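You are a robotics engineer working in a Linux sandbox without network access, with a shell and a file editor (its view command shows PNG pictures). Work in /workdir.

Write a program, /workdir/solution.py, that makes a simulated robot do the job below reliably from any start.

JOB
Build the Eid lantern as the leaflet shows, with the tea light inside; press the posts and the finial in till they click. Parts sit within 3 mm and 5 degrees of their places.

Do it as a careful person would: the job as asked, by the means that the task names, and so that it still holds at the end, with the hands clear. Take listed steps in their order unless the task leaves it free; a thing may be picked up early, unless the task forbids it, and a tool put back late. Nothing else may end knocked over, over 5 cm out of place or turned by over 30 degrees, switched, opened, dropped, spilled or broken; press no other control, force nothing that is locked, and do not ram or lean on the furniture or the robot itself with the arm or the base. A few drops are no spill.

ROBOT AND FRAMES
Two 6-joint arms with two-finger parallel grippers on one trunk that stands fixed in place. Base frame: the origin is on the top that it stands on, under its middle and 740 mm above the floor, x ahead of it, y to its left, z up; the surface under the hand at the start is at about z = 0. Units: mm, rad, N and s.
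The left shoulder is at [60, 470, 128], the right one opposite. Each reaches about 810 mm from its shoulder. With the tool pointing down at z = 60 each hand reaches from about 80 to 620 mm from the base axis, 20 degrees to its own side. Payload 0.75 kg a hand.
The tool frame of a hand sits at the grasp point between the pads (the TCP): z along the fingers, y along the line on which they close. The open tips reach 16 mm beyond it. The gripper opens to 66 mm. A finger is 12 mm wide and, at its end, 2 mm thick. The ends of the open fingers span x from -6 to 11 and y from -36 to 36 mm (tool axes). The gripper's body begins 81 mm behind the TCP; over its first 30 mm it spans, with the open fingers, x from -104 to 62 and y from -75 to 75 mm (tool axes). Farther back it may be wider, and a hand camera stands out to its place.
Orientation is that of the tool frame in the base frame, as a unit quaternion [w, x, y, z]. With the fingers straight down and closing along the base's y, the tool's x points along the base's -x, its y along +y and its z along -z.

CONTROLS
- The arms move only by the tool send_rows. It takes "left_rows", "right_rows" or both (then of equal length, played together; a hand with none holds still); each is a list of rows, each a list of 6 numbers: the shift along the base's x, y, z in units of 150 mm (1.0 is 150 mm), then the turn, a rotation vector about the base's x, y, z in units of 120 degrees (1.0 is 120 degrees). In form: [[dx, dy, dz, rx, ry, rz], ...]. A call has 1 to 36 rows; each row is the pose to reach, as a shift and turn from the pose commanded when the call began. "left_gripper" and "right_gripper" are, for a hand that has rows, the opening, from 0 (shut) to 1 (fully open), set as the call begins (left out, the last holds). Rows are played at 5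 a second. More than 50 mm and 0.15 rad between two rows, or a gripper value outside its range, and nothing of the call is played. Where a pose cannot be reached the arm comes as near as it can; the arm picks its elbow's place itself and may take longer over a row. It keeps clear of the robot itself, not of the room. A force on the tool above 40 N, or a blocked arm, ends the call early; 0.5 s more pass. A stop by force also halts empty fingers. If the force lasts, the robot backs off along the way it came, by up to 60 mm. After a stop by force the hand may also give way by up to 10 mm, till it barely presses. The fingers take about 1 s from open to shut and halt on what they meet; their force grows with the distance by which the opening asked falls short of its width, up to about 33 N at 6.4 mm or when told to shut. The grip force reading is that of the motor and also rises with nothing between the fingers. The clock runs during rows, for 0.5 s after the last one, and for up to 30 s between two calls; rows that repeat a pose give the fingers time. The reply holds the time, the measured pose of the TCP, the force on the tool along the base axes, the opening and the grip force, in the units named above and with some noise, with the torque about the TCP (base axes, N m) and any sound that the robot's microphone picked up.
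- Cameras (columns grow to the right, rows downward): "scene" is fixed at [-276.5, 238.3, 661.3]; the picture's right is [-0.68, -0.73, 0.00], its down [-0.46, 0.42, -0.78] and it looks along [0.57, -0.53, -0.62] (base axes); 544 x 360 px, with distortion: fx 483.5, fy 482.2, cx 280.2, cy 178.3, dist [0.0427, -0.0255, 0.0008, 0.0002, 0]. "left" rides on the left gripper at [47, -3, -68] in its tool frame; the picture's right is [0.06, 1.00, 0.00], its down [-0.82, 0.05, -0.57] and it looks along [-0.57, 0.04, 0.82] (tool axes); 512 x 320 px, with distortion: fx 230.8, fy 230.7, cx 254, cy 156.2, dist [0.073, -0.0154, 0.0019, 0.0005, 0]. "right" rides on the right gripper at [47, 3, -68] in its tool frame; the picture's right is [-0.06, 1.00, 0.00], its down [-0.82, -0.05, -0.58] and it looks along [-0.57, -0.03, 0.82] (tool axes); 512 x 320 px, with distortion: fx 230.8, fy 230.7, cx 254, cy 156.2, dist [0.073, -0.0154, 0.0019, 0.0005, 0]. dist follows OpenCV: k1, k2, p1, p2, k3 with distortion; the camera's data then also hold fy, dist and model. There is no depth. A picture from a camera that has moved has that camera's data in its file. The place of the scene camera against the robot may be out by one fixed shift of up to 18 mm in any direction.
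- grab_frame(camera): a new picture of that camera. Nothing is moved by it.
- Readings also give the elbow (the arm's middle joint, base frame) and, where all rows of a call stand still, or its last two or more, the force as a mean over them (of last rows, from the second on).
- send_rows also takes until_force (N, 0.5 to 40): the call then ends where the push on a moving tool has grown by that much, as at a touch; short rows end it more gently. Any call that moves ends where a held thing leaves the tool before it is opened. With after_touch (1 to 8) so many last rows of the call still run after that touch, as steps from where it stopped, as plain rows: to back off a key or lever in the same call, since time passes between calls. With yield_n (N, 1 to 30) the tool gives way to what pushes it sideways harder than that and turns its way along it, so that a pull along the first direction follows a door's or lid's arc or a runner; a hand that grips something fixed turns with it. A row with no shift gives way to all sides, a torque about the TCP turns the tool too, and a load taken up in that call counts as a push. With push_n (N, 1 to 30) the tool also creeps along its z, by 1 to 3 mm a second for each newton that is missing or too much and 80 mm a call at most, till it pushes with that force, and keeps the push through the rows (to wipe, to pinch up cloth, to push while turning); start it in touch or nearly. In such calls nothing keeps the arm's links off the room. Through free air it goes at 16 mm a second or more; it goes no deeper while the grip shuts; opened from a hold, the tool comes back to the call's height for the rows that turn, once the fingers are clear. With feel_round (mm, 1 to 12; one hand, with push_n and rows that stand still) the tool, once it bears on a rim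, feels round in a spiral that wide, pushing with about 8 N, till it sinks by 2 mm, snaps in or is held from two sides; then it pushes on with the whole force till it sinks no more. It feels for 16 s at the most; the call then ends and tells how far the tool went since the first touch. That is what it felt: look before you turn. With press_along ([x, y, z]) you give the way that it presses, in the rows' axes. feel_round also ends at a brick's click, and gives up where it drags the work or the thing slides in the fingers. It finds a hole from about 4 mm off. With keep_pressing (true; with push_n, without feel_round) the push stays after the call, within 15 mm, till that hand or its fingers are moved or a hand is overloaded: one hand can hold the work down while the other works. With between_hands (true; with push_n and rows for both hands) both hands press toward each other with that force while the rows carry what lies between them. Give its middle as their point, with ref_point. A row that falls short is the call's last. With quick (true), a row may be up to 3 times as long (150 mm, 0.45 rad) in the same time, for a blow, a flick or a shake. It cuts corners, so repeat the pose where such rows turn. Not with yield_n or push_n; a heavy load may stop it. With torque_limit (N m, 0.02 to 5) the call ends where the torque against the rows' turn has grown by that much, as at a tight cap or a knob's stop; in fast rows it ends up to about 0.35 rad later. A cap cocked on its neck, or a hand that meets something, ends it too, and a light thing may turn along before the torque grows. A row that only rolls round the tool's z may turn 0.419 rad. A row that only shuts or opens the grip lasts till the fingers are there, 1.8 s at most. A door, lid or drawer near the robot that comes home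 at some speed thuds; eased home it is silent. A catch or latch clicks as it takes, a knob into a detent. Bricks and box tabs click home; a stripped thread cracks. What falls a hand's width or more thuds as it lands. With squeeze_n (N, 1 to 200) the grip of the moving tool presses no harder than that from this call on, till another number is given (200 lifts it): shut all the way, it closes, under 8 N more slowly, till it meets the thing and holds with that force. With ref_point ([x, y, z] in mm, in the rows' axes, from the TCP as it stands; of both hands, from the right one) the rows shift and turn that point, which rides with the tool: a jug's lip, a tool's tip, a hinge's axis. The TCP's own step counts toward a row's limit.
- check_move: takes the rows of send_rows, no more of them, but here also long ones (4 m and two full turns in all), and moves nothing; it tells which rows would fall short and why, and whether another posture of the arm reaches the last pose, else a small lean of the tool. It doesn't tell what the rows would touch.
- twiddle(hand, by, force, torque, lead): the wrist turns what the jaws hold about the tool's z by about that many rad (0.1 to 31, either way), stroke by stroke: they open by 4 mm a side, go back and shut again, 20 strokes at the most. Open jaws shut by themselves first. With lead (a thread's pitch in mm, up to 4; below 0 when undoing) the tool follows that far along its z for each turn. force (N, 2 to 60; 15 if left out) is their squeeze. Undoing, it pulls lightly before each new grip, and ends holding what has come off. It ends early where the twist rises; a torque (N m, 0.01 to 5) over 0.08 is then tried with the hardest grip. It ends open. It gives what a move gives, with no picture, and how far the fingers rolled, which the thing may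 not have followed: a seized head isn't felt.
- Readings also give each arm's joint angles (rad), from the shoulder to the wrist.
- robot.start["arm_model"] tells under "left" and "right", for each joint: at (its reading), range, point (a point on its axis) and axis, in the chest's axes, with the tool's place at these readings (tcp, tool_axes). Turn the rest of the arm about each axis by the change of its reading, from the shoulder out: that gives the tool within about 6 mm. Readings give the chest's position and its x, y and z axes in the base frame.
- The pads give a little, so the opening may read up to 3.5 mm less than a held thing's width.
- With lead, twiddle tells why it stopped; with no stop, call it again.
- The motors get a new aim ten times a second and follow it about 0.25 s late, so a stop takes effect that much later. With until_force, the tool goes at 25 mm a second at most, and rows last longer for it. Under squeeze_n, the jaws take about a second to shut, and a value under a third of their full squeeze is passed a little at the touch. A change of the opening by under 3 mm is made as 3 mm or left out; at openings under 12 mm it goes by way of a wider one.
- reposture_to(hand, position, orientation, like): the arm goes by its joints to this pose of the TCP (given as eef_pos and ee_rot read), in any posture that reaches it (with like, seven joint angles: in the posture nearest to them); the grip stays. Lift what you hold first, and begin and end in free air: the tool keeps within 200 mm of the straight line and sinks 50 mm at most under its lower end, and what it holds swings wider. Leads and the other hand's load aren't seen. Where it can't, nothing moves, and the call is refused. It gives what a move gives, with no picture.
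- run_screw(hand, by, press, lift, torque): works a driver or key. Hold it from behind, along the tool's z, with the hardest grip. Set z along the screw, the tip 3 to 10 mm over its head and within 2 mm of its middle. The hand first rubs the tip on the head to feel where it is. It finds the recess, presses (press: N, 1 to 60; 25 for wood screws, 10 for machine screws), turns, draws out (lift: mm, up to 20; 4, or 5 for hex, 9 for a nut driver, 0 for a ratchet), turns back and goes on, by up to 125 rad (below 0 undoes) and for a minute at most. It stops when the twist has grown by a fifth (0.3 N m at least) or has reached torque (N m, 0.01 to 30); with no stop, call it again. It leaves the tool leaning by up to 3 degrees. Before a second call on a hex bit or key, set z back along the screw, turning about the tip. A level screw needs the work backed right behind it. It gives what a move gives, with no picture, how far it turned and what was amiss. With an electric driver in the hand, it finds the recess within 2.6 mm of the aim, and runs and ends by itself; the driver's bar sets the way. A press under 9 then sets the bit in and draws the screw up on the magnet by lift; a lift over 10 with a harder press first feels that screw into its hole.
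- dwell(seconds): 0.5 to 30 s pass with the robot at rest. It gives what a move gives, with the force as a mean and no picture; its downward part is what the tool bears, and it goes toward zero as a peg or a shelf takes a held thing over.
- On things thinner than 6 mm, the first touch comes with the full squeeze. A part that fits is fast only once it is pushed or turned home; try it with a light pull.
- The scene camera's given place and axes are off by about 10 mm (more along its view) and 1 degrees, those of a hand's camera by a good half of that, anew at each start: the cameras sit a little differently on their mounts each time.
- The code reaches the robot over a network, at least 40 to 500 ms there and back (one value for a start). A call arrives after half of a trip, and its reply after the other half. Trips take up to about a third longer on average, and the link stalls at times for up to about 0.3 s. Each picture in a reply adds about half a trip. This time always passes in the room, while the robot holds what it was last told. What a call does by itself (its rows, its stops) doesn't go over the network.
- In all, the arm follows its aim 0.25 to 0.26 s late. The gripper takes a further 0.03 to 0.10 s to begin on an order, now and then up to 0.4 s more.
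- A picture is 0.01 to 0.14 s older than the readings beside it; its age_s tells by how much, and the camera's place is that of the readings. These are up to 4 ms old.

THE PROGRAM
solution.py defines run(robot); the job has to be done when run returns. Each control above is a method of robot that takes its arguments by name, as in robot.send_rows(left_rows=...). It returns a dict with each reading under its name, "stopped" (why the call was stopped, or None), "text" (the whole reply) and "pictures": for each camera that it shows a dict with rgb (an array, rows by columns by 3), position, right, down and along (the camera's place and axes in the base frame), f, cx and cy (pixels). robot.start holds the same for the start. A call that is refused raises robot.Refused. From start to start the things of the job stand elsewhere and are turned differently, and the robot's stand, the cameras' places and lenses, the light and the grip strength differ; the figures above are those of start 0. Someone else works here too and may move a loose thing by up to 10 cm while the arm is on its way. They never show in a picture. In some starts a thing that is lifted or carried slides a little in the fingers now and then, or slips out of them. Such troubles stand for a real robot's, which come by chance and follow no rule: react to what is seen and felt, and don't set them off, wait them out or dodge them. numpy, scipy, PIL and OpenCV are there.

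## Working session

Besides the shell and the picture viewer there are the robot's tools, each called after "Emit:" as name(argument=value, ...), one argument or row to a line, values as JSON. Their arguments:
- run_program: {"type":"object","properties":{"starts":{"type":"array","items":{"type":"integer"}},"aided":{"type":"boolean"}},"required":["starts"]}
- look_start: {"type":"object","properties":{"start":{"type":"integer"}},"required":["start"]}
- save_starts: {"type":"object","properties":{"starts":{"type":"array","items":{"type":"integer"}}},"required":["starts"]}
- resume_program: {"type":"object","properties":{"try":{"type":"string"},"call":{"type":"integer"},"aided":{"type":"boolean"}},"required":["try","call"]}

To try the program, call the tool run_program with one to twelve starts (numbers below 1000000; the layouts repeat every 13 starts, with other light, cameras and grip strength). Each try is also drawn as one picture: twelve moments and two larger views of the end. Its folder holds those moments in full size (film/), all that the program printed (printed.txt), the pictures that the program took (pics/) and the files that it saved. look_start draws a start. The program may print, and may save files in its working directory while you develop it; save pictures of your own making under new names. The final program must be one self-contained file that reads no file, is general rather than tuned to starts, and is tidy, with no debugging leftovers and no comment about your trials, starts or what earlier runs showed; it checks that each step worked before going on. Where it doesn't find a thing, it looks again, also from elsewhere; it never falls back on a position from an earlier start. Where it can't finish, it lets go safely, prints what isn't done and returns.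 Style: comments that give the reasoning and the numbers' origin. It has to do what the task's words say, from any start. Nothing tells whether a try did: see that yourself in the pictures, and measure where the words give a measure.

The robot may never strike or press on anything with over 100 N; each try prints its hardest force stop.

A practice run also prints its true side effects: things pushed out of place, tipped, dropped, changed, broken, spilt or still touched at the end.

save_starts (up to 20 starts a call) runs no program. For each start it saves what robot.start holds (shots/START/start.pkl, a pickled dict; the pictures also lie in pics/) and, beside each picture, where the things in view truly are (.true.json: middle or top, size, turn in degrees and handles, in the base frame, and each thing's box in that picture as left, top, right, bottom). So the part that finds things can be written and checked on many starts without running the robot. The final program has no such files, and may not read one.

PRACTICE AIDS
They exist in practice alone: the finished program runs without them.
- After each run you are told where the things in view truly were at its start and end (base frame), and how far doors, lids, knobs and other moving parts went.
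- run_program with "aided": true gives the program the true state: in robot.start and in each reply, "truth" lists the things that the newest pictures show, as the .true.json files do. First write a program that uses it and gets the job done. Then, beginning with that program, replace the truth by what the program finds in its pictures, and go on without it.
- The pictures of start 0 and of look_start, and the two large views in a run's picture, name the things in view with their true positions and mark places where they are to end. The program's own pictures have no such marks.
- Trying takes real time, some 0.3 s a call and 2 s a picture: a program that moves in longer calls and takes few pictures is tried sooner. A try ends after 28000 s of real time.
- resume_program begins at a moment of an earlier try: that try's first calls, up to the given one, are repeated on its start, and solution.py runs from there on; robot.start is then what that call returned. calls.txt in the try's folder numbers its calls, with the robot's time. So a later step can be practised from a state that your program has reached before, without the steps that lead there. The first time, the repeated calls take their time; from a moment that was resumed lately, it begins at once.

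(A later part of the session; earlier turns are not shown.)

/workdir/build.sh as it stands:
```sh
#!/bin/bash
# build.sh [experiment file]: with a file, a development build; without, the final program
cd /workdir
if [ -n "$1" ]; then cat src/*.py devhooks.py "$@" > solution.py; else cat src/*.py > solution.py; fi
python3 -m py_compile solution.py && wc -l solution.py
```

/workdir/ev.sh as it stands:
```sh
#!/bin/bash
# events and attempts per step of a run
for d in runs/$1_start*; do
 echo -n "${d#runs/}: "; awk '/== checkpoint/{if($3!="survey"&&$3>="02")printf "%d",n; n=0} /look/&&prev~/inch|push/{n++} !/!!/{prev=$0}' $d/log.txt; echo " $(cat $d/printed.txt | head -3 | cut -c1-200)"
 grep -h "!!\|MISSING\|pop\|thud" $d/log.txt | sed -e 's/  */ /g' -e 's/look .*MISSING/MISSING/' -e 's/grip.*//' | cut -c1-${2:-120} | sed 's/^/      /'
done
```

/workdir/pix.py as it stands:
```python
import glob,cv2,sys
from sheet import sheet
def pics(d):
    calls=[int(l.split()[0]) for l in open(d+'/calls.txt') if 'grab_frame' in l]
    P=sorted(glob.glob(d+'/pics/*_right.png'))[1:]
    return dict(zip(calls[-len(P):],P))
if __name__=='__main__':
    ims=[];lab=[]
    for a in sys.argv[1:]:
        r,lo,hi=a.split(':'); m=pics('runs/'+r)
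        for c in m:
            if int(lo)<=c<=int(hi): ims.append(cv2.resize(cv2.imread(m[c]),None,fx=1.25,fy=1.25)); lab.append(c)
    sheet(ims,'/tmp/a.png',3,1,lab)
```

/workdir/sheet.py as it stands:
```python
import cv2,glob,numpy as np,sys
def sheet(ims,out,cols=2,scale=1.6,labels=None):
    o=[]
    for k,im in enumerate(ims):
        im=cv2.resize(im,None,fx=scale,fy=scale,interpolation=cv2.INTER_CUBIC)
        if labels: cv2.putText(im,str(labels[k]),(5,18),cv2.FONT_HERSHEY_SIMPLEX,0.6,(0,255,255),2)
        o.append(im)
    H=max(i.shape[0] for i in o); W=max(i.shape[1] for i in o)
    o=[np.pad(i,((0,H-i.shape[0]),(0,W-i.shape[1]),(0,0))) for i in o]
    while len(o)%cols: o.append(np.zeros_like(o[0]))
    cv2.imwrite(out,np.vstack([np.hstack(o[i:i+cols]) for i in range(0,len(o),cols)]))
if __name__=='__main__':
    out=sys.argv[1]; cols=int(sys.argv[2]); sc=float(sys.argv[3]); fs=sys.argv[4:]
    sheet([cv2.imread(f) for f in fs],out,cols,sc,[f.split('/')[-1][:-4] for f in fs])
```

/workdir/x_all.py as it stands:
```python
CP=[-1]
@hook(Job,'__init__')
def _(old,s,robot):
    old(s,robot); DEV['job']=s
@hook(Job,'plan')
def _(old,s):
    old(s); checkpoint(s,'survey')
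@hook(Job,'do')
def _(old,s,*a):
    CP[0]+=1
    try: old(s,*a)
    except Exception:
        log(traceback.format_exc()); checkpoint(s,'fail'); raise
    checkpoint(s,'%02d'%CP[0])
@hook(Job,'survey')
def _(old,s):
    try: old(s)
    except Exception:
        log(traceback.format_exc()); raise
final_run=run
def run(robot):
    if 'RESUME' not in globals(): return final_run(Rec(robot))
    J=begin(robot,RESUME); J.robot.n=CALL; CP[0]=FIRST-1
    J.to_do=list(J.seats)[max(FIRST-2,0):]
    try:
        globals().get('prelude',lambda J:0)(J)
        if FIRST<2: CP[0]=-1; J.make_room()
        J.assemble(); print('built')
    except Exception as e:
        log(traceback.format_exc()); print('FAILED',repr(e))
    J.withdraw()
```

View /workdir/runs/055_start1004/film.png

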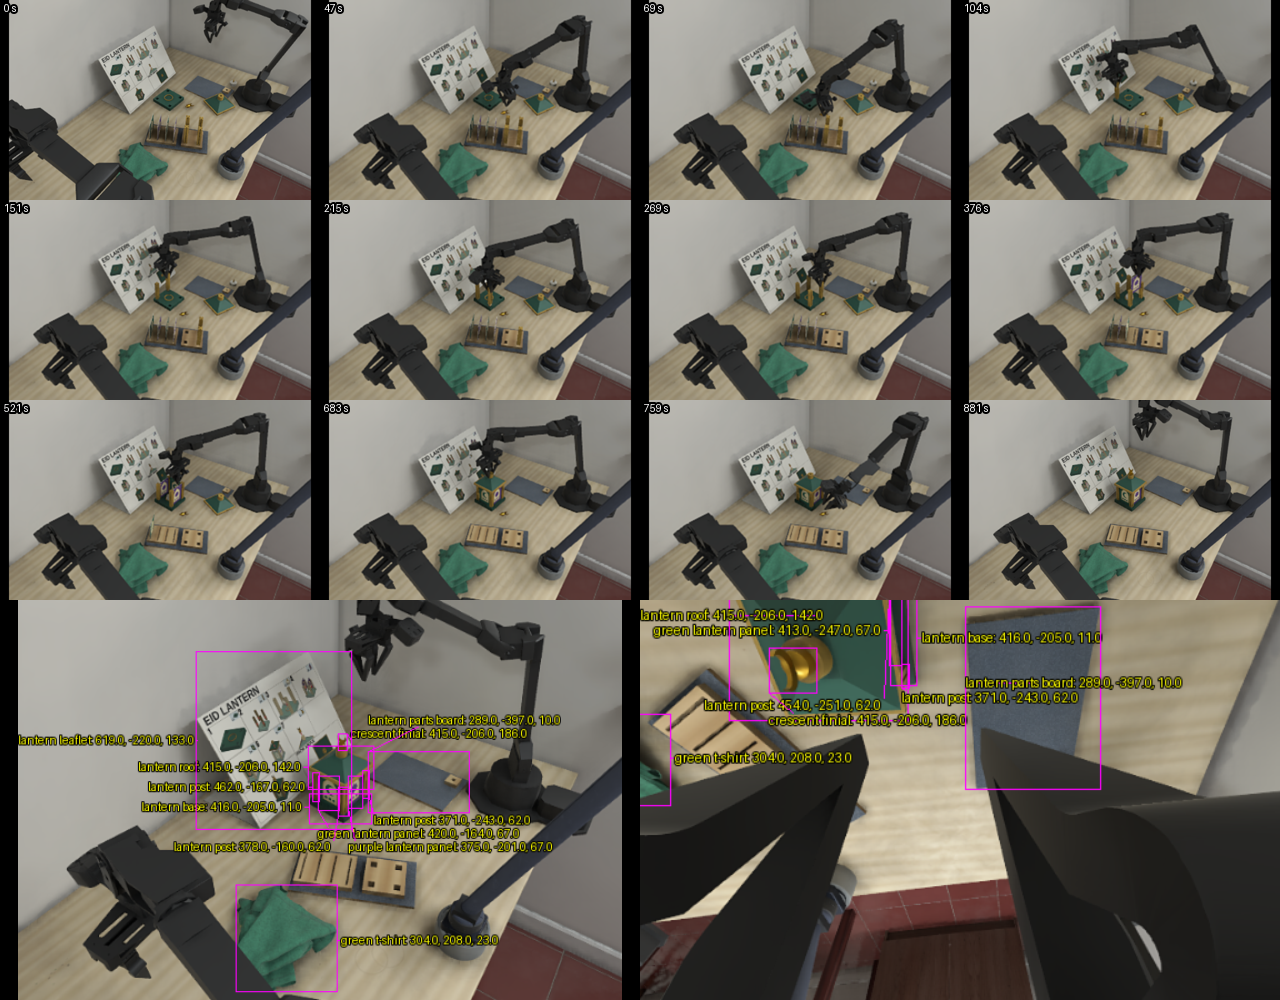

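```bash
cd /workdir && awk '/grab_frame/{printf "%s(%d) ",$1,$2}' runs/055_start1004/calls.txt | fold -w 200
```

```text
4(5) 6(8) 8(11) 10(14) 12(17) 14(33) 15(34) 18(42) 20(47) 22(49) 29(60) 39(76) 41(79) 48(91) 50(94) 60(107) 66(123) 68(126) 75(143) 77(146) 85(156) 89(162) 91(165) 100(178) 106(193) 108(196) 115(208) 
117(211) 126(223) 132(237) 134(240) 141(254) 143(256) 152(269) 159(285) 161(287) 169(303) 171(306) 183(323) 188(331) 190(338) 192(341) 199(354) 201(357) 214(373) 226(394) 228(398) 230(401) 238(415) 24
0(418) 251(432) 264(460) 266(468) 268(471) 275(486) 277(489) 290(505) 302(526) 304(532) 306(535) 315(552) 317(554) 329(570) 340(589) 342(595) 344(597) 351(611) 353(616) 364(632) 369(643) 371(648) 373(
651) 381(664) 383(668) 399(692) 404(702) 406(707) 408(710) 415(721) 417(726) 429(743) 434(754) 436(759) 438(762) 445(781) 447(784) 455(795) 460(810) 462(813) 472(827) 477(838) 479(845) 481(848) 495(87
7) 
```

```bash
cd /workdir && python3 pix.py 055_start1004:188:188 055_start1004:226:226 055_start1004:264:264 055_start1004:266:266 055_start1004:302:302 055_start1004:304:304 055_start1004:340:340 055_start1004:342:342 055_start1004:369:371
```

```text
(no output)
```

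View /tmp/a.png

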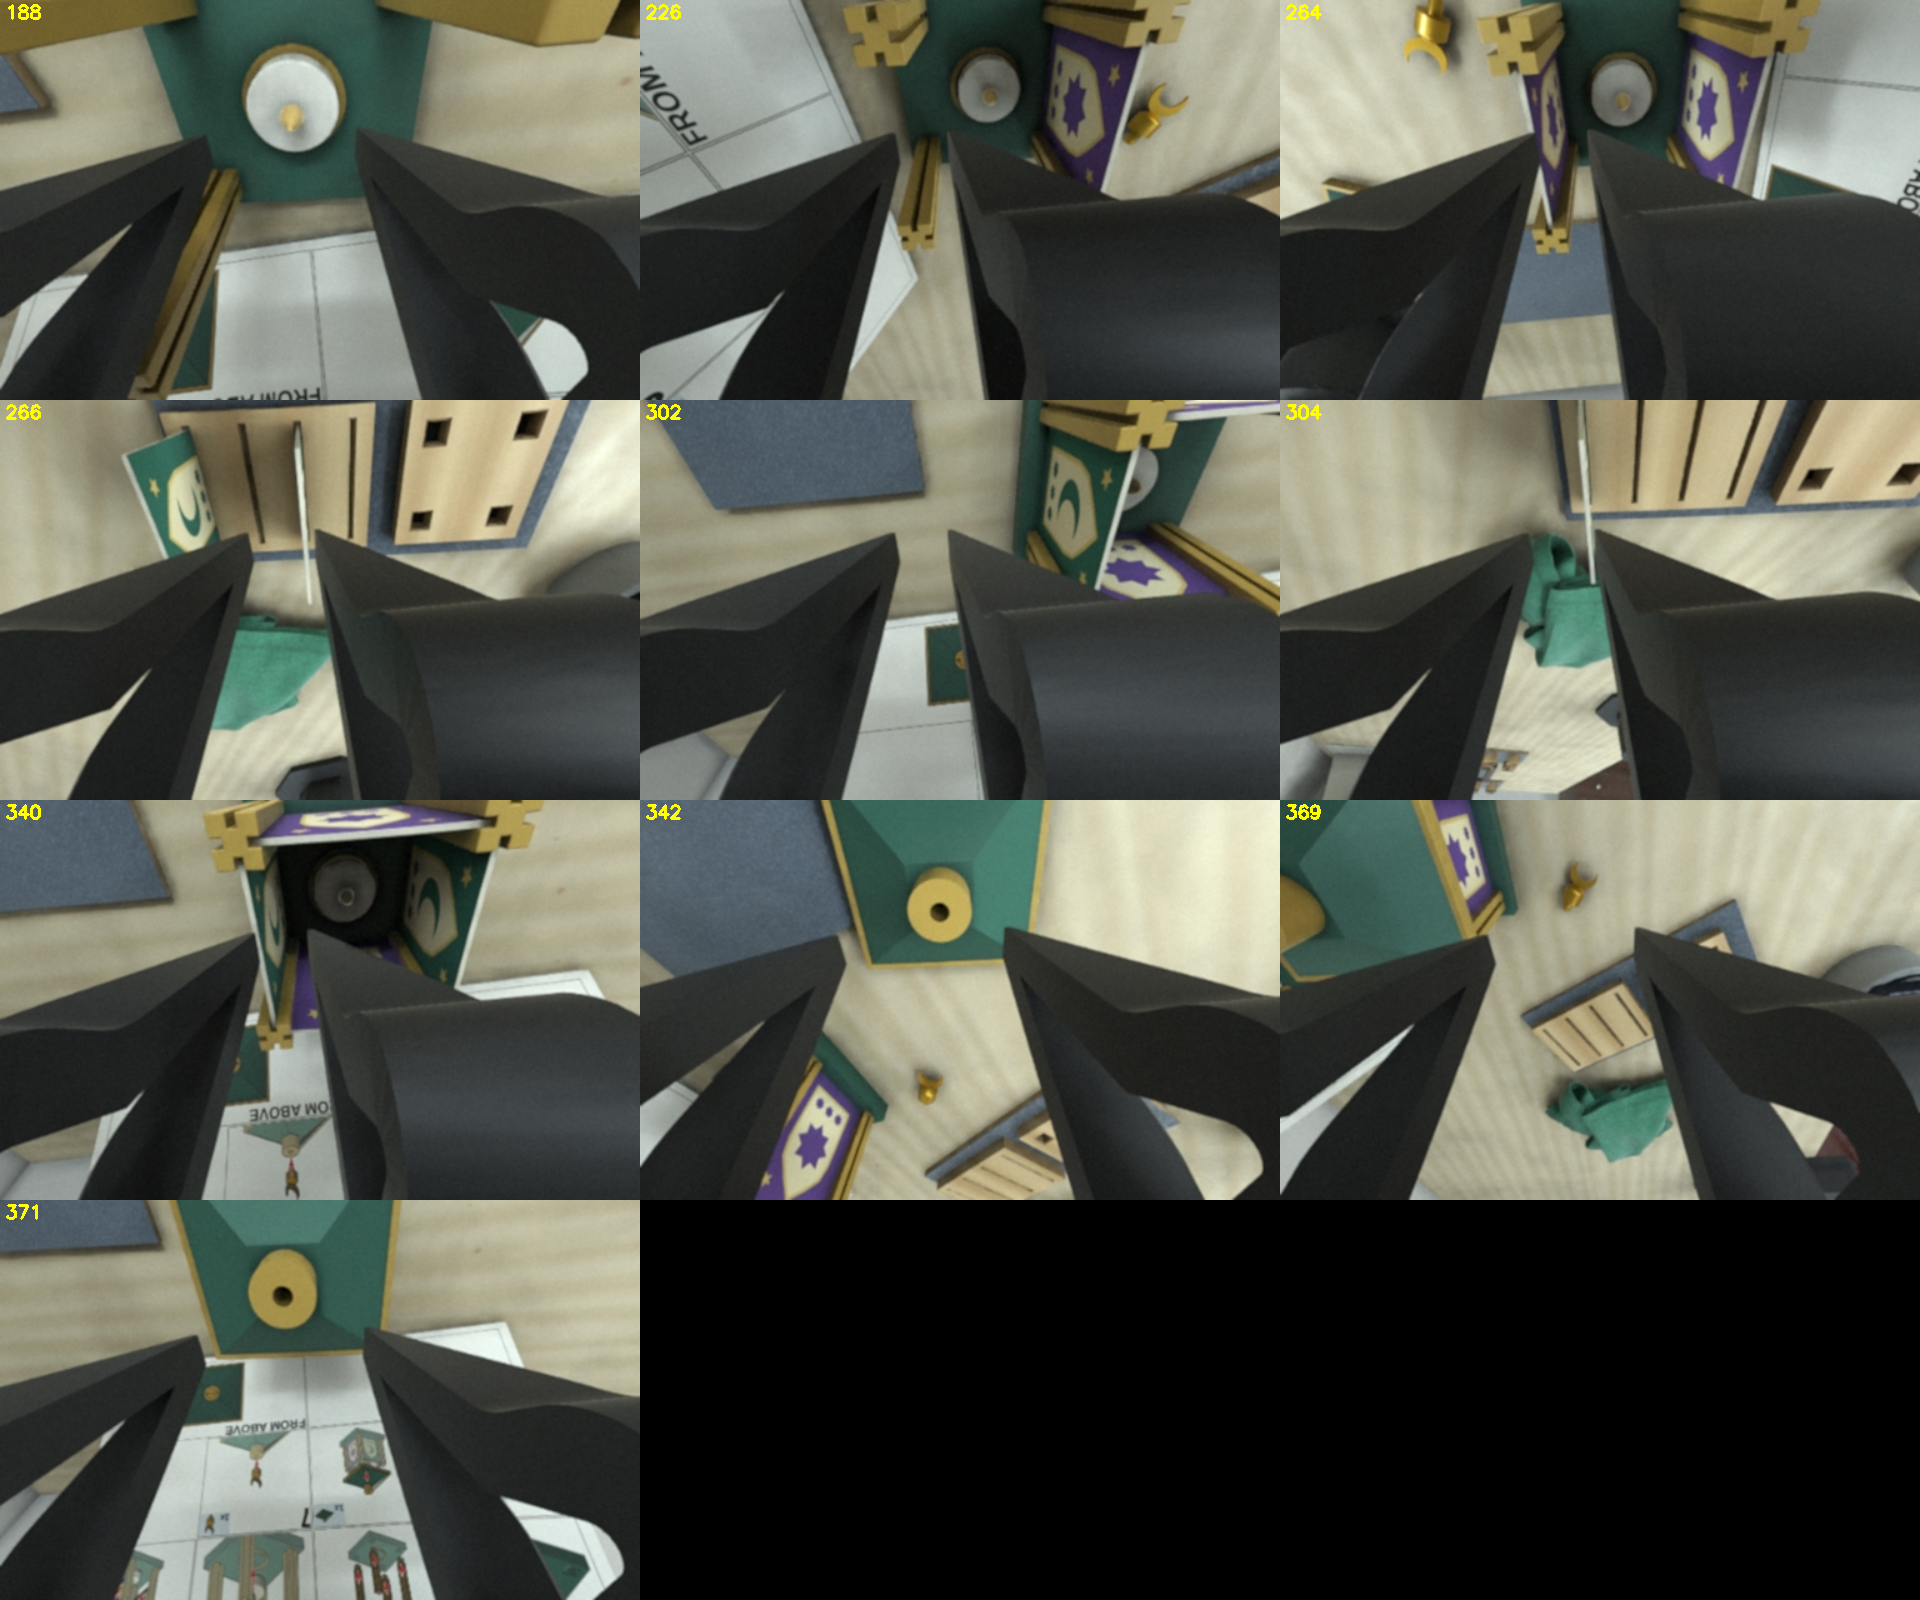

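```bash
cd /workdir && ./build.sh x_all.py
```

```text
2262 solution.py
```

Emit:
run_program(
  starts=[1004,95,96,97,98,99,100,101,102,103,104,105],
  aided=true,
)

```text
start 1004: the program ran to its end; ended at 782 s after 430 calls; force stops 0; side effects: none; picture: runs/056_start1004/film.png
truly, at the start (base frame, mm): lantern base middle [425.0, -204.0, 11.0], turned 83.0 degrees; green lantern panel middle [356.0, 36.0, 57.0], turned -66.0 degrees; purple lantern panel middle [325.0, 22.0, 57.0], turned -66.0 degrees; purple lantern panel middle [263.0, -6.0, 57.0], turned -66.0 degrees; green lantern panel middle [294.0, 8.0, 57.0], turned -66.0 degrees; battery tea light middle [200.0, -520.0, 18.0], turned -153.0 degrees; lantern roof middle [191.0, -316.0, 37.0], turned -117.0 degrees; lantern post middle [155.0, -24.0, 65.0], turned -66.0 degrees; lantern post middle [178.0, -75.0, 65.0], turned -66.0 degrees; lantern post middle [205.0, -1.0, 65.0], turned -66.0 degrees; lantern post middle [228.0, -52.0, 65.0], turned -66.0 degrees; crescent finial middle [311.0, -223.0, 9.0], turned -28.0 degrees; lantern parts board middle [289.0, -397.0, 10.0], turned -93.0 degrees; green t-shirt middle [304.0, 208.0, 23.0], its own corners (two of the hem, then the upper outer ends) [[215.0, 188.0, 2.0], [285.0, 129.0, 15.0], [359.0, 120.0, 11.0], [269.0, 309.0, 1.0]], the middle of its top edge [411.0, 175.0, 14.0], 24% lying open; lantern leaflet middle [619.0, -220.0, 133.0], turned -90.0 degrees
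truly, at the end (base frame, mm): lantern base middle [419.0, -203.0, 11.0], turned 87.0 degrees; green lantern panel middle [421.0, -162.0, 67.0], turned 177.0 degrees; purple lantern panel middle [377.0, -200.0, 67.0], turned -93.0 degrees; green lantern panel middle [416.0, -245.0, 67.0], turned 177.0 degrees; lantern roof middle [418.0, -204.0, 142.0], turned 177.0 degrees; lantern post middle [374.0, -243.0, 62.0], turned 177.0 degrees; lantern post middle [379.0, -159.0, 62.0], turned -93.0 degrees; lantern post middle [458.0, -248.0, 62.0], turned 178.0 degrees; lantern post middle [463.0, -164.0, 62.0], turned -93.0 degrees; crescent finial middle [419.0, -204.0, 186.0], turned 176.0 degrees; green t-shirt middle [304.0, 208.0, 23.0], its own corners (two of the hem, then the upper outer ends) [[215.0, 188.0, 2.0], [285.0, 129.0, 15.0], [359.0, 120.0, 11.0], [269.0, 309.0, 1.0]], the middle of its top edge [411.0, 175.0, 14.0], 24% lying open; lantern leaflet middle [619.0, -220.0, 133.0], turned -90.0 degrees; lantern parts board middle [289.0, -397.0, 10.0], turned -93.0 degrees
The lantern is built.

start 95: the program ran to its end; ended at 689 s after 447 calls; force stops 0; side effects: none; picture: runs/056_start95/film.png
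truly, at the start (base frame, mm): lantern base middle [281.0, -191.0, 11.0], turned 177.0 degrees; green lantern panel middle [462.0, -46.0, 57.0], turned -96.0 degrees; purple lantern panel middle [428.0, -43.0, 57.0], turned -96.0 degrees; purple lantern panel middle [360.0, -36.0, 57.0], turned -96.0 degrees; green lantern panel middle [394.0, -40.0, 57.0], turned -96.0 degrees; battery tea light middle [349.0, -537.0, 18.0], turned -109.0 degrees; lantern roof middle [376.0, -325.0, 39.0], turned -88.0 degrees; lantern post middle [258.0, 2.0, 65.0], turned -96.0 degrees; lantern post middle [252.0, -54.0, 65.0], turned -96.0 degrees; lantern post middle [312.0, -4.0, 65.0], turned -96.0 degrees; lantern post middle [307.0, -59.0, 65.0], turned -96.0 degrees; crescent finial middle [203.0, -482.0, 9.0], turned 40.0 degrees; lantern parts board middle [325.0, -405.0, 10.0], turned -90.0 degrees; green t-shirt middle [304.0, 208.0, 23.0], its own corners (two of the hem, then the upper outer ends) [[215.0, 188.0, 2.0], [285.0, 129.0, 15.0], [359.0, 120.0, 11.0], [269.0, 309.0, 1.0]], the middle of its top edge [411.0, 175.0, 14.0], 24% lying open; lantern leaflet middle [612.0, -211.0, 133.0], turned -92.0 degrees
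truly, at the end (base frame, mm): lantern base middle [272.0, -200.0, 11.0], turned 179.0 degrees; purple lantern panel middle [273.0, -158.0, 67.0], turned 179.0 degrees; green lantern panel middle [231.0, -200.0, 67.0], turned -90.0 degrees; lantern roof middle [272.0, -201.0, 142.0], turned -90.0 degrees; lantern post middle [230.0, -242.0, 62.0], turned -90.0 degrees; lantern post middle [231.0, -158.0, 62.0], turned -91.0 degrees; lantern post middle [315.0, -159.0, 62.0], turned -91.0 degrees; crescent finial middle [272.0, -201.0, 186.0], turned -91.0 degrees; green t-shirt middle [304.0, 208.0, 23.0], its own corners (two of the hem, then the upper outer ends) [[215.0, 188.0, 2.0], [285.0, 129.0, 15.0], [359.0, 120.0, 11.0], [269.0, 309.0, 1.0]], the middle of its top edge [411.0, 175.0, 14.0], 24% lying open; lantern parts rack middle [348.0, -36.0, 11.0], turned -95.0 degrees; lantern parts board middle [326.0, -405.0, 10.0], turned -90.0 degrees
The lantern is built.

start 96: the program ran to its end; ended at 584 s after 394 calls; force stops 0; side effects: none; picture: runs/056_start96/film.png
truly, at the start (base frame, mm): lantern base middle [274.0, -146.0, 11.0], turned 178.0 degrees; green lantern panel middle [318.0, 32.0, 57.0], turned -89.0 degrees; purple lantern panel middle [284.0, 31.0, 57.0], turned -89.0 degrees; purple lantern panel middle [216.0, 31.0, 57.0], turned -89.0 degrees; green lantern panel middle [250.0, 31.0, 57.0], turned -89.0 degrees; battery tea light middle [409.0, -84.0, 18.0], turned -82.0 degrees; lantern roof middle [350.0, -438.0, 37.0], turned -121.0 degrees; lantern post middle [110.0, 57.0, 65.0], turned -89.0 degrees; lantern post middle [111.0, 1.0, 65.0], turned -89.0 degrees; lantern post middle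 [165.0, 58.0, 65.0], turned -89.0 degrees; lantern post middle [166.0, 2.0, 65.0], turned -89.0 degrees; crescent finial middle [93.0, -329.0, 9.0], turned 139.0 degrees; lantern parts board middle [272.0, -367.0, 10.0], turned -68.0 degrees; lantern leaflet middle [560.0, -200.0, 133.0], turned -92.0 degrees; green t-shirt middle [254.0, 258.0, 23.0], its own corners (two of the hem, then the upper outer ends) [[165.0, 238.0, 2.0], [235.0, 179.0, 15.0], [309.0, 170.0, 11.0], [219.0, 359.0, 1.0]], the middle of its top edge [361.0, 225.0, 14.0], 24% lying open
truly, at the end (base frame, mm): lantern base middle [272.0, -151.0, 11.0], turned 177.0 degrees; purple lantern panel middle [275.0, -109.0, 67.0], turned 177.0 degrees; green lantern panel middle [230.0, -149.0, 67.0], turned -94.0 degrees; lantern roof middle [272.0, -150.0, 142.0], turned -3.0 degrees; lantern post middle [228.0, -191.0, 62.0], turned -94.0 degrees; lantern post middle [233.0, -107.0, 62.0], turned -94.0 degrees; lantern post middle [317.0, -112.0, 62.0], turned -93.0 degrees; crescent finial middle [272.0, -150.0, 186.0], turned -94.0 degrees; green t-shirt middle [254.0, 258.0, 23.0], its own corners (two of the hem, then the upper outer ends) [[165.0, 238.0, 2.0], [235.0, 179.0, 15.0], [309.0, 170.0, 11.0], [219.0, 359.0, 1.0]], the middle of its top edge [361.0, 225.0, 14.0], 24% lying open; lantern parts rack middle [206.0, 29.0, 11.0], turned -89.0 degrees; lantern parts board middle [272.0, -367.0, 10.0], turned -68.0 degrees
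The lantern is built.

start 97: the program ran to its end; ended at 579 s after 394 calls; force stops 0; side effects: none; picture: runs/056_start97/film.png
truly, at the start (base frame, mm): lantern base middle [338.0, -187.0, 11.0], turned -96.0 degrees; green lantern panel middle [402.0, 19.0, 57.0], turned -95.0 degrees; purple lantern panel middle [368.0, 22.0, 57.0], turned -95.0 degrees; purple lantern panel middle [300.0, 28.0, 57.0], turned -95.0 degrees; green lantern panel middle [334.0, 25.0, 57.0], turned -95.0 degrees; battery tea light middle [145.0, -158.0, 18.0], turned 165.0 degrees; lantern roof middle [319.0, -487.0, 37.0], turned -119.0 degrees; lantern post middle [198.0, 65.0, 65.0], turned -95.0 degrees; lantern post middle [193.0, 10.0, 65.0], turned -95.0 degrees; lantern post middle [252.0, 60.0, 65.0], turned -95.0 degrees; lantern post middle [247.0, 5.0, 65.0], turned -95.0 degrees; crescent finial middle [353.0, -373.0, 17.0], turned -174.0 degrees; lantern parts board middle [280.0, -383.0, 10.0], turned -113.0 degrees; green t-shirt middle [304.0, 258.0, 23.0], its own corners (two of the hem, then the upper outer ends) [[215.0, 238.0, 2.0], [285.0, 179.0, 15.0], [359.0, 170.0, 11.0], [269.0, 359.0, 1.0]], the middle of its top edge [411.0, 225.0, 14.0], 24% lying open; lantern leaflet middle [587.0, -236.0, 133.0], turned -90.0 degrees
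truly, at the end (base frame, mm): lantern base middle [335.0, -189.0, 11.0], turned -96.0 degrees; purple lantern panel middle [340.0, -147.0, 67.0], turned 174.0 degrees; green lantern panel middle [293.0, -184.0, 67.0], turned -95.0 degrees; lantern roof middle [336.0, -189.0, 142.0], turned -6.0 degrees; lantern post middle [289.0, -226.0, 62.0], turned -96.0 degrees; lantern post middle [298.0, -143.0, 62.0], turned -97.0 degrees; lantern post middle [381.0, -151.0, 62.0], turned -96.0 degrees; crescent finial middle [336.0, -189.0, 186.0], turned -97.0 degrees; green t-shirt middle [304.0, 258.0, 23.0], its own corners (two of the hem, then the upper outer ends) [[215.0, 238.0, 2.0], [285.0, 179.0, 15.0], [359.0, 170.0, 11.0], [269.0, 359.0, 1.0]], the middle of its top edge [411.0, 225.0, 14.0], 24% lying open; lantern parts rack middle [288.0, 28.0, 11.0], turned -95.0 degrees; lantern parts board middle [280.0, -382.0, 10.0], turned -113.0 degrees; lantern leaflet middle [587.0, -236.0, 133.0], turned -90.0 degrees
The lantern is built.

start 98: the program ran to its end; ended at 647 s after 400 calls; force stops 0; side effects: none; picture: runs/056_start98/film.png
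truly, at the start (base frame, mm): lantern base middle [372.0, -252.0, 11.0], turned 140.0 degrees; green lantern panel middle [381.0, -18.0, 57.0], turned -94.0 degrees; purple lantern panel middle [347.0, -16.0, 57.0], turned -94.0 degrees; purple lantern panel middle [279.0, -11.0, 57.0], turned -94.0 degrees; green lantern panel middle [313.0, -13.0, 57.0], turned -94.0 degrees; battery tea light middle [126.0, -339.0, 18.0], turned 2.0 degrees; lantern roof middle [384.0, -474.0, 39.0], turned 73.0 degrees; lantern post middle [175.0, 24.0, 65.0], turned -94.0 degrees; lantern post middle [172.0, -32.0, 65.0], turned -94.0 degrees; lantern post middle [230.0, 20.0, 65.0], turned -94.0 degrees; lantern post middle [226.0, -36.0, 65.0], turned -94.0 degrees; crescent finial middle [233.0, -281.0, 9.0], turned -175.0 degrees; lantern parts board middle [313.0, -444.0, 10.0], turned -92.0 degrees; lantern leaflet middle [584.0, -268.0, 133.0], turned -91.0 degrees; green t-shirt middle [304.0, 208.0, 23.0], its own corners (two of the hem, then the upper outer ends) [[215.0, 188.0, 2.0], [285.0, 129.0, 15.0], [359.0, 120.0, 11.0], [269.0, 309.0, 1.0]], the middle of its top edge [411.0, 175.0, 14.0], 24% lying open
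truly, at the end (base frame, mm): lantern base middle [364.0, -257.0, 11.0], turned 141.0 degrees; purple lantern panel middle [391.0, -225.0, 67.0], turned 141.0 degrees; green lantern panel middle [332.0, -231.0, 67.0], turned -129.0 degrees; lantern roof middle [364.0, -258.0, 142.0], turned 141.0 degrees; lantern post middle [305.0, -263.0, 62.0], turned -130.0 degrees; lantern post middle [358.0, -198.0, 62.0], turned -130.0 degrees; lantern post middle [423.0, -251.0, 62.0], turned -129.0 degrees; crescent finial middle [363.0, -259.0, 186.0], turned 50.0 degrees; green t-shirt middle [304.0, 208.0, 23.0], its own corners (two of the hem, then the upper outer ends) [[215.0, 188.0, 2.0], [285.0, 129.0, 15.0], [359.0, 120.0, 11.0], [269.0, 309.0, 1.0]], the middle of its top edge [411.0, 175.0, 14.0], 24% lying open; lantern parts rack middle [268.0, -11.0, 11.0], turned -94.0 degrees; lantern leaflet middle [584.0, -268.0, 133.0], turned -91.0 degrees; lantern parts board middle [313.0, -444.0, 10.0], turned -92.0 degrees
The lantern is built.

start 99: the program ran to its end; ended at 875 s after 514 calls; force stops 0; side effects: none; picture: runs/056_start99/film.png
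truly, at the start (base frame, mm): lantern base middle [281.0, -224.0, 11.0], turned -102.0 degrees; green lantern panel middle [381.0, -55.0, 57.0], turned -106.0 degrees; purple lantern panel middle [348.0, -45.0, 57.0], turned -106.0 degrees; purple lantern panel middle [283.0, -26.0, 57.0], turned -106.0 degrees; green lantern panel middle [316.0, -35.0, 57.0], turned -106.0 degrees; battery tea light middle [397.0, -202.0, 18.0], turned -54.0 degrees; lantern roof middle [386.0, -456.0, 37.0], turned 0.0 degrees; lantern post middle [190.0, 31.0, 65.0], turned -106.0 degrees; lantern post middle [174.0, -23.0, 65.0], turned -106.0 degrees; lantern post middle [242.0, 16.0, 65.0], turned -106.0 degrees; lantern post middle [226.0, -38.0, 65.0], turned -106.0 degrees; crescent finial middle [459.0, -276.0, 9.0], turned 101.0 degrees; lantern parts board middle [295.0, -395.0, 10.0], turned -96.0 degrees; lantern leaflet middle [605.0, -221.0, 133.0], turned -90.0 degrees; green t-shirt middle [304.0, 208.0, 23.0], its own corners (two of the hem, then the upper outer ends) [[215.0, 188.0, 2.0], [285.0, 129.0, 15.0], [359.0, 120.0, 11.0], [269.0, 309.0, 1.0]], the middle of its top edge [411.0, 175.0, 14.0], 24% lying open
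truly, at the end (base frame, mm): lantern base middle [277.0, -222.0, 11.0], turned -101.0 degrees; purple lantern panel middle [285.0, -181.0, 67.0], turned 169.0 degrees; green lantern panel middle [236.0, -215.0, 67.0], turned -101.0 degrees; lantern roof middle [277.0, -222.0, 142.0], turned 79.0 degrees; lantern post middle [228.0, -255.0, 62.0], turned -101.0 degrees; lantern post middle [244.0, -173.0, 62.0], turned -101.0 degrees; lantern post middle [327.0, -189.0, 62.0], turned -101.0 degrees; crescent finial middle [277.0, -222.0, 186.0], turned 79.0 degrees; green t-shirt middle [304.0, 208.0, 23.0], its own corners (two of the hem, then the upper outer ends) [[215.0, 188.0, 2.0], [285.0, 129.0, 15.0], [359.0, 120.0, 11.0], [269.0, 309.0, 1.0]], the middle of its top edge [411.0, 175.0, 14.0], 24% lying open; lantern parts rack middle [274.0, -22.0, 11.0], turned -106.0 degrees; lantern parts board middle [296.0, -394.0, 10.0], turned -96.0 degrees
The lantern is built.

start 100: the program ran to its end; ended at 617 s after 363 calls; force stops 0; side effects: none; picture: runs/056_start100/film.png
truly, at the start (base frame, mm): lantern base middle [367.0, -228.0, 11.0], turned 6.0 degrees; green lantern panel middle [350.0, -14.0, 57.0], turned -79.0 degrees; purple lantern panel middle [317.0, -20.0, 57.0], turned -79.0 degrees; purple lantern panel middle [250.0, -34.0, 57.0], turned -79.0 degrees; green lantern panel middle [283.0, -27.0, 57.0], turned -79.0 degrees; battery tea light middle [239.0, -374.0, 26.0], turned 86.0 degrees; lantern roof middle [388.0, -434.0, 39.0], turned 162.0 degrees; lantern post middle [141.0, -27.0, 65.0], turned -79.0 degrees; lantern post middle [152.0, -82.0, 65.0], turned -79.0 degrees; lantern post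 middle [195.0, -16.0, 65.0], turned -79.0 degrees; lantern post middle [206.0, -71.0, 65.0], turned -79.0 degrees; crescent finial middle [271.0, -523.0, 9.0], turned 141.0 degrees; lantern parts board middle [280.0, -409.0, 10.0], turned -90.0 degrees; green t-shirt middle [304.0, 208.0, 23.0], its own corners (two of the hem, then the upper outer ends) [[215.0, 188.0, 2.0], [285.0, 129.0, 15.0], [359.0, 120.0, 11.0], [269.0, 309.0, 1.0]], the middle of its top edge [411.0, 175.0, 14.0], 24% lying open; lantern leaflet middle [619.0, -220.0, 133.0], turned -90.0 degrees; lantern parts rack middle [240.0, -36.0, 11.0], turned -79.0 degrees
truly, at the end (base frame, mm): lantern base middle [366.0, -226.0, 11.0], turned 3.0 degrees; green lantern panel middle [365.0, -184.0, 67.0], turned -178.0 degrees; purple lantern panel middle [324.0, -228.0, 67.0], turned -87.0 degrees; lantern roof middle [366.0, -226.0, 142.0], turned -178.0 degrees; lantern post middle [326.0, -270.0, 62.0], turned -178.0 degrees; lantern post middle [322.0, -186.0, 62.0], turned -178.0 degrees; lantern post middle [406.0, -182.0, 62.0], turned -178.0 degrees; crescent finial middle [366.0, -226.0, 186.0], turned -178.0 degrees; green t-shirt middle [304.0, 208.0, 23.0], its own corners (two of the hem, then the upper outer ends) [[215.0, 188.0, 2.0], [285.0, 129.0, 15.0], [359.0, 120.0, 11.0], [269.0, 309.0, 1.0]], the middle of its top edge [411.0, 175.0, 14.0], 24% lying open; lantern parts rack middle [239.0, -36.0, 11.0], turned -79.0 degrees; lantern leaflet middle [619.0, -220.0, 133.0], turned -90.0 degrees; lantern parts board middle [280.0, -409.0, 10.0], turned -90.0 degrees
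The lantern is built.

start 101: the program ran to its end; ended at 550 s after 368 calls; force stops 0; side effects: none; picture: runs/056_start101/film.png
truly, at the start (base frame, mm): lantern base middle [386.0, -207.0, 11.0], turned 75.0 degrees; green lantern panel middle [336.0, 7.0, 57.0], turned -85.0 degrees; purple lantern panel middle [302.0, 5.0, 57.0], turned -85.0 degrees; purple lantern panel middle [234.0, -1.0, 57.0], turned -85.0 degrees; green lantern panel middle [268.0, 2.0, 57.0], turned -85.0 degrees; battery tea light middle [246.0, -347.0, 26.0], turned -134.0 degrees; lantern roof middle [190.0, -162.0, 31.0], turned 107.0 degrees; lantern post middle [126.0, 19.0, 65.0], turned -85.0 degrees; lantern post middle [131.0, -37.0, 65.0], turned -85.0 degrees; lantern post middle [181.0, 23.0, 65.0], turned -85.0 degrees; lantern post middle [186.0, -33.0, 65.0], turned -85.0 degrees; crescent finial middle [424.0, -365.0, 9.0], turned -32.0 degrees; lantern parts rack middle [223.0, -2.0, 11.0], turned -85.0 degrees; green t-shirt middle [254.0, 258.0, 23.0], its own corners (two of the hem, then the upper outer ends) [[165.0, 238.0, 2.0], [235.0, 179.0, 15.0], [309.0, 170.0, 11.0], [219.0, 359.0, 1.0]], the middle of its top edge [361.0, 225.0, 14.0], 24% lying open; lantern leaflet middle [571.0, -110.0, 133.0], turned -90.0 degrees; lantern parts board middle [286.0, -376.0, 10.0], turned -88.0 degrees
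truly, at the end (base frame, mm): lantern base middle [383.0, -207.0, 11.0], turned 75.0 degrees; green lantern panel middle [424.0, -218.0, 67.0], turned -105.0 degrees; purple lantern panel middle [372.0, -247.0, 67.0], turned 165.0 degrees; purple lantern panel middle [394.0, -167.0, 67.0], turned 165.0 degrees; green lantern panel middle [342.0, -196.0, 67.0], turned -104.0 degrees; lantern roof middle [382.0, -206.0, 142.0], turned 75.0 degrees; lantern post middle [331.0, -237.0, 62.0], turned -105.0 degrees; lantern post middle [353.0, -156.0, 62.0], turned -105.0 degrees; lantern post middle [434.0, -177.0, 62.0], turned -105.0 degrees; crescent finial middle [382.0, -206.0, 186.0], turned 74.0 degrees; green t-shirt middle [254.0, 258.0, 23.0], its own corners (two of the hem, then the upper outer ends) [[165.0, 238.0, 2.0], [235.0, 179.0, 15.0], [309.0, 170.0, 11.0], [219.0, 359.0, 1.0]], the middle of its top edge [361.0, 225.0, 14.0], 24% lying open; lantern parts rack middle [222.0, -2.0, 11.0], turned -85.0 degrees; lantern leaflet middle [571.0, -110.0, 133.0], turned -90.0 degrees; lantern parts board middle [286.0, -376.0, 10.0], turned -88.0 degrees
The lantern is built.

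start 102: the program ran to its end; ended at 732 s after 416 calls; force stops 0; side effects: none; picture: runs/056_start102/film.png
truly, at the start (base frame, mm): lantern base middle [402.0, -250.0, 11.0], turned -7.0 degrees; green lantern panel middle [416.0, -57.0, 57.0], turned -91.0 degrees; purple lantern panel middle [382.0, -57.0, 57.0], turned -91.0 degrees; purple lantern panel middle [314.0, -56.0, 57.0], turned -91.0 degrees; green lantern panel middle [348.0, -56.0, 57.0], turned -91.0 degrees; battery tea light middle [409.0, -365.0, 26.0], turned -110.0 degrees; lantern roof middle [167.0, -213.0, 31.0], turned -14.0 degrees; lantern post middle [208.0, -27.0, 65.0], turned -91.0 degrees; lantern post middle [208.0, -83.0, 65.0], turned -91.0 degrees; lantern post middle [263.0, -27.0, 65.0], turned -91.0 degrees; lantern post middle [263.0, -83.0, 65.0], turned -91.0 degrees; crescent finial middle [373.0, -458.0, 17.0], turned 154.0 degrees; lantern parts board middle [308.0, -423.0, 10.0], turned -94.0 degrees; lantern leaflet middle [604.0, -239.0, 133.0], turned -90.0 degrees; green t-shirt middle [304.0, 208.0, 23.0], its own corners (two of the hem, then the upper outer ends) [[215.0, 188.0, 2.0], [285.0, 129.0, 15.0], [359.0, 120.0, 11.0], [269.0, 309.0, 1.0]], the middle of its top edge [411.0, 175.0, 14.0], 24% lying open; lantern parts rack middle [303.0, -56.0, 11.0], turned -91.0 degrees
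truly, at the end (base frame, mm): lantern base middle [400.0, -255.0, 11.0], turned -7.0 degrees; green lantern panel middle [406.0, -213.0, 67.0], turned 173.0 degrees; purple lantern panel middle [359.0, -249.0, 67.0], turned -97.0 degrees; lantern roof middle [400.0, -255.0, 142.0], turned -98.0 degrees; lantern post middle [353.0, -291.0, 62.0], turned 173.0 degrees; lantern post middle [364.0, -208.0, 62.0], turned -99.0 degrees; lantern post middle [447.0, -219.0, 62.0], turned 173.0 degrees; crescent finial middle [400.0, -255.0, 186.0], turned 173.0 degrees; lantern leaflet middle [604.0, -239.0, 133.0], turned -90.0 degrees; green t-shirt middle [304.0, 208.0, 23.0], its own corners (two of the hem, then the upper outer ends) [[215.0, 188.0, 2.0], [285.0, 129.0, 15.0], [359.0, 120.0, 11.0], [269.0, 309.0, 1.0]], the middle of its top edge [411.0, 175.0, 14.0], 24% lying open; lantern parts rack middle [303.0, -56.0, 11.0], turned -91.0 degrees; lantern parts board middle [309.0, -423.0, 10.0], turned -94.0 degrees
The lantern is built.

start 103: the program ran to its end; ended at 690 s after 390 calls; force stops 0; side effects: none; picture: runs/056_start103/film.png
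truly, at the start (base frame, mm): lantern base middle [285.0, -191.0, 11.0], turned 174.0 degrees; green lantern panel middle [417.0, -26.0, 57.0], turned -101.0 degrees; purple lantern panel middle [384.0, -19.0, 57.0], turned -101.0 degrees; purple lantern panel middle [317.0, -6.0, 57.0], turned -101.0 degrees; green lantern panel middle [350.0, -12.0, 57.0], turned -101.0 degrees; battery tea light middle [93.0, -231.0, 18.0], turned -60.0 degrees; lantern roof middle [327.0, -416.0, 39.0], turned -116.0 degrees; lantern post middle [219.0, 42.0, 65.0], turned -101.0 degrees; lantern post middle [208.0, -13.0, 65.0], turned -101.0 degrees; lantern post middle [273.0, 32.0, 65.0], turned -101.0 degrees; lantern post middle [262.0, -23.0, 65.0], turned -101.0 degrees; crescent finial middle [392.0, -230.0, 9.0], turned 143.0 degrees; lantern parts rack middle [306.0, -4.0, 11.0], turned -101.0 degrees; green t-shirt middle [254.0, 258.0, 23.0], its own corners (two of the hem, then the upper outer ends) [[165.0, 238.0, 2.0], [235.0, 179.0, 15.0], [309.0, 170.0, 11.0], [219.0, 359.0, 1.0]], the middle of its top edge [361.0, 225.0, 14.0], 24% lying open; lantern parts board middle [311.0, -390.0, 10.0], turned -88.0 degrees; lantern leaflet middle [569.0, -170.0, 133.0], turned -90.0 degrees
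truly, at the end (base frame, mm): lantern base middle [276.0, -195.0, 11.0], turned 177.0 degrees; green lantern panel middle [317.0, -198.0, 67.0], turned -93.0 degrees; purple lantern panel middle [274.0, -237.0, 67.0], turned 177.0 degrees; purple lantern panel middle [278.0, -154.0, 67.0], turned 177.0 degrees; green lantern panel middle [234.0, -193.0, 67.0], turned -93.0 degrees; lantern roof middle [276.0, -195.0, 142.0], turned -3.0 degrees; lantern post middle [231.0, -235.0, 62.0], turned -92.0 degrees; lantern post middle [236.0, -151.0, 62.0], turned -94.0 degrees; lantern post middle [315.0, -240.0, 62.0], turned -92.0 degrees; lantern post middle [320.0, -156.0, 62.0], turned -92.0 degrees; crescent finial middle [276.0, -195.0, 186.0], turned -92.0 degrees; green t-shirt middle [254.0, 258.0, 23.0], its own corners (two of the hem, then the upper outer ends) [[165.0, 238.0, 2.0], [235.0, 179.0, 15.0], [309.0, 170.0, 11.0], [219.0, 359.0, 1.0]], the middle of its top edge [361.0, 225.0, 14.0], 24% lying open; lantern leaflet middle [569.0, -170.0, 133.0], turned -90.0 degrees; lantern parts rack middle [306.0, -4.0, 11.0], turned -101.0 degrees; lantern parts board middle [311.0, -390.0, 10.0], turned -88.0 degrees
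The lantern is built.

start 104: the program ran to its end; ended at 608 s after 395 calls; force stops 0; side effects: none; picture: runs/056_start104/film.png
truly, at the start (base frame, mm): lantern base middle [360.0, -145.0, 11.0], turned -20.0 degrees; green lantern panel middle [330.0, 8.0, 57.0], turned -94.0 degrees; purple lantern panel middle [296.0, 11.0, 57.0], turned -94.0 degrees; purple lantern panel middle [228.0, 16.0, 57.0], turned -94.0 degrees; green lantern panel middle [262.0, 14.0, 57.0], turned -94.0 degrees; battery tea light middle [132.0, -168.0, 18.0], turned -154.0 degrees; lantern roof middle [304.0, -445.0, 37.0], turned -145.0 degrees; lantern post middle [125.0, 53.0, 65.0], turned -94.0 degrees; lantern post middle [121.0, -3.0, 65.0], turned -94.0 degrees; lantern post middle [180.0, 48.0, 65.0], turned -94.0 degrees; lantern post middle [176.0, -8.0, 65.0], turned -94.0 degrees; crescent finial middle [378.0, -266.0, 9.0], turned 87.0 degrees; lantern parts board middle [282.0, -347.0, 10.0], turned -95.0 degrees; lantern leaflet middle [569.0, -170.0, 133.0], turned -90.0 degrees; green t-shirt middle [254.0, 258.0, 23.0], its own corners (two of the hem, then the upper outer ends) [[165.0, 238.0, 2.0], [235.0, 179.0, 15.0], [309.0, 170.0, 11.0], [219.0, 359.0, 1.0]], the middle of its top edge [361.0, 225.0, 14.0], 24% lying open
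truly, at the end (base frame, mm): lantern base middle [357.0, -151.0, 11.0], turned -22.0 degrees; purple lantern panel middle [373.0, -112.0, 67.0], turned 158.0 degrees; green lantern panel middle [318.0, -134.0, 67.0], turned -113.0 degrees; lantern roof middle [357.0, -151.0, 142.0], turned -112.0 degrees; lantern post middle [302.0, -174.0, 62.0], turned -113.0 degrees; lantern post middle [334.0, -96.0, 62.0], turned -112.0 degrees; lantern post middle [412.0, -128.0, 62.0], turned -112.0 degrees; crescent finial middle [357.0, -150.0, 186.0], turned -114.0 degrees; green t-shirt middle [254.0, 258.0, 23.0], its own corners (two of the hem, then the upper outer ends) [[165.0, 238.0, 2.0], [235.0, 179.0, 15.0], [309.0, 170.0, 11.0], [219.0, 359.0, 1.0]], the middle of its top edge [361.0, 225.0, 14.0], 24% lying open; lantern parts rack middle [217.0, 17.0, 11.0], turned -94.0 degrees; lantern leaflet middle [569.0, -170.0, 133.0], turned -90.0 degrees; lantern parts board middle [283.0, -346.0, 10.0], turned -95.0 degrees
The lantern is built.

start 105: the program ran to its end; ended at 594 s after 397 calls; force stops 0; side effects: none; picture: runs/056_start105/film.png
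truly, at the start (base frame, mm): lantern base middle [344.0, -171.0, 11.0], turned -43.0 degrees; green lantern panel middle [431.0, 12.0, 57.0], turned -86.0 degrees; purple lantern panel middle [397.0, 10.0, 57.0], turned -86.0 degrees; purple lantern panel middle [329.0, 6.0, 57.0], turned -86.0 degrees; green lantern panel middle [363.0, 8.0, 57.0], turned -86.0 degrees; battery tea light middle [475.0, -136.0, 18.0], turned -58.0 degrees; lantern roof middle [409.0, -403.0, 37.0], turned -1.0 degrees; lantern post middle [222.0, 27.0, 65.0], turned -86.0 degrees; lantern post middle [225.0, -29.0, 65.0], turned -86.0 degrees; lantern post middle [277.0, 30.0, 65.0], turned -86.0 degrees; lantern post middle [280.0, -26.0, 65.0], turned -86.0 degrees; crescent finial middle [302.0, -470.0, 17.0], turned 158.0 degrees; lantern parts rack middle [318.0, 5.0, 11.0], turned -86.0 degrees; green t-shirt middle [304.0, 208.0, 23.0], its own corners (two of the hem, then the upper outer ends) [[215.0, 188.0, 2.0], [285.0, 129.0, 15.0], [359.0, 120.0, 11.0], [269.0, 309.0, 1.0]], the middle of its top edge [411.0, 175.0, 14.0], 24% lying open; lantern parts board middle [289.0, -454.0, 10.0], turned -88.0 degrees; lantern leaflet middle [618.0, -235.0, 133.0], turned -90.0 degrees
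truly, at the end (base frame, mm): lantern base middle [341.0, -174.0, 11.0], turned -43.0 degrees; green lantern panel middle [372.0, -203.0, 67.0], turned -134.0 degrees; purple lantern panel middle [313.0, -205.0, 67.0], turned 137.0 degrees; purple lantern panel middle [370.0, -144.0, 67.0], turned 137.0 degrees; green lantern panel middle [311.0, -145.0, 67.0], turned -133.0 degrees; battery tea light middle [340.0, -175.0, 36.0], turned 59.0 degrees; lantern roof middle [341.0, -173.0, 142.0], turned 46.0 degrees; lantern post middle [282.0, -176.0, 62.0], turned -134.0 degrees; lantern post middle [339.0, -115.0, 62.0], turned -133.0 degrees; lantern post middle [343.0, -234.0, 62.0], turned -133.0 degrees; lantern post middle [400.0, -173.0, 62.0], turned -133.0 degrees; crescent finial middle [341.0, -173.0, 186.0], turned -135.0 degrees; green t-shirt middle [304.0, 208.0, 23.0], its own corners (two of the hem, then the upper outer ends) [[215.0, 188.0, 2.0], [285.0, 129.0, 15.0], [359.0, 120.0, 11.0], [269.0, 309.0, 1.0]], the middle of its top edge [411.0, 175.0, 14.0], 24% lying open; lantern parts rack middle [319.0, 4.0, 11.0], turned -86.0 degrees; lantern leaflet middle [618.0, -235.0, 133.0], turned -90.0 degrees
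The lantern is built.
```

```bash
cd /workdir && ./ev.sh 056 130 | grep -v "SLIDE\|MISSING"
```

```text
056_start100: 11111111111 The lantern is built.
056_start1004: 11111111121 The lantern is built.
       !! NOT seated roof [ 1.34 1.81 -1.29 -0.9 -0.58 0.11]
056_start101: 11111111111 The lantern is built.
056_start102: 11111111111 The lantern is built.
      !! MOVED crescent finial [ 373. -458. 17.] -> [ 331. -474. 17.] yaw -46.0 tilt 92
       32 !! SEARCH finial
056_start103: 11111111111 The lantern is built.
056_start104: 11111111111 The lantern is built.
056_start105: 11111111111 The lantern is built.
056_start95: 11111111111 The lantern is built.
       !! Trouble the arm was stopped on its way (out of reach)
       !! SHOVE finial [ 190.17 -475.19 7.69]
       13 !! SEARCH finial
       !! Trouble the finial could not be 
       !! SHOVE finial [ 191.4 -474.13 4.35]
       68 !! SEARCH finial
056_start96: 11111111111 The lantern is built.
056_start97: 11111111111 The lantern is built.
      !! MOVED crescent finial [ 353. -373. 17.] -> [ 287. -353. 17.] yaw 20.0 tilt 91
      !! MOVED crescent finial [ 287. -353. 17.] -> [ 259. -344. 18.] yaw -148.0 tilt 86
       14 !! SEARCH finial
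      !! MOVED crescent finial [ 259. -344. 18.] -> [ 263. -336. 17.] yaw -136.0 tilt 92
056_start98: 11111111111 The lantern is built.
056_start99: 11111111111 The lantern is built.
      367 608.7 !! LOST finial held [ 41.05 -149.2 46.51] [60.67 69.33 25.61] o0.0 stopped in row 7 (right hand): the held thing left th
      370 !! SEARCH finial
      395 !! SEARCH finial
       !! Trouble the finial does not go into its place
      429 !! SEARCH finial
       !! Trouble the hand finds no way to take the finial
       !! SHOVE finial [ 275.42 -374.62 9.99]
      433 !! SEARCH finial
      445 761.5 !! LOST finial held [ 34.55 -139.6 117.39] [ 89.71 -30.25 -22.43] o0.0 stopped in row 26 (right hand): the held thing le
      448 !! SEARCH finial
```

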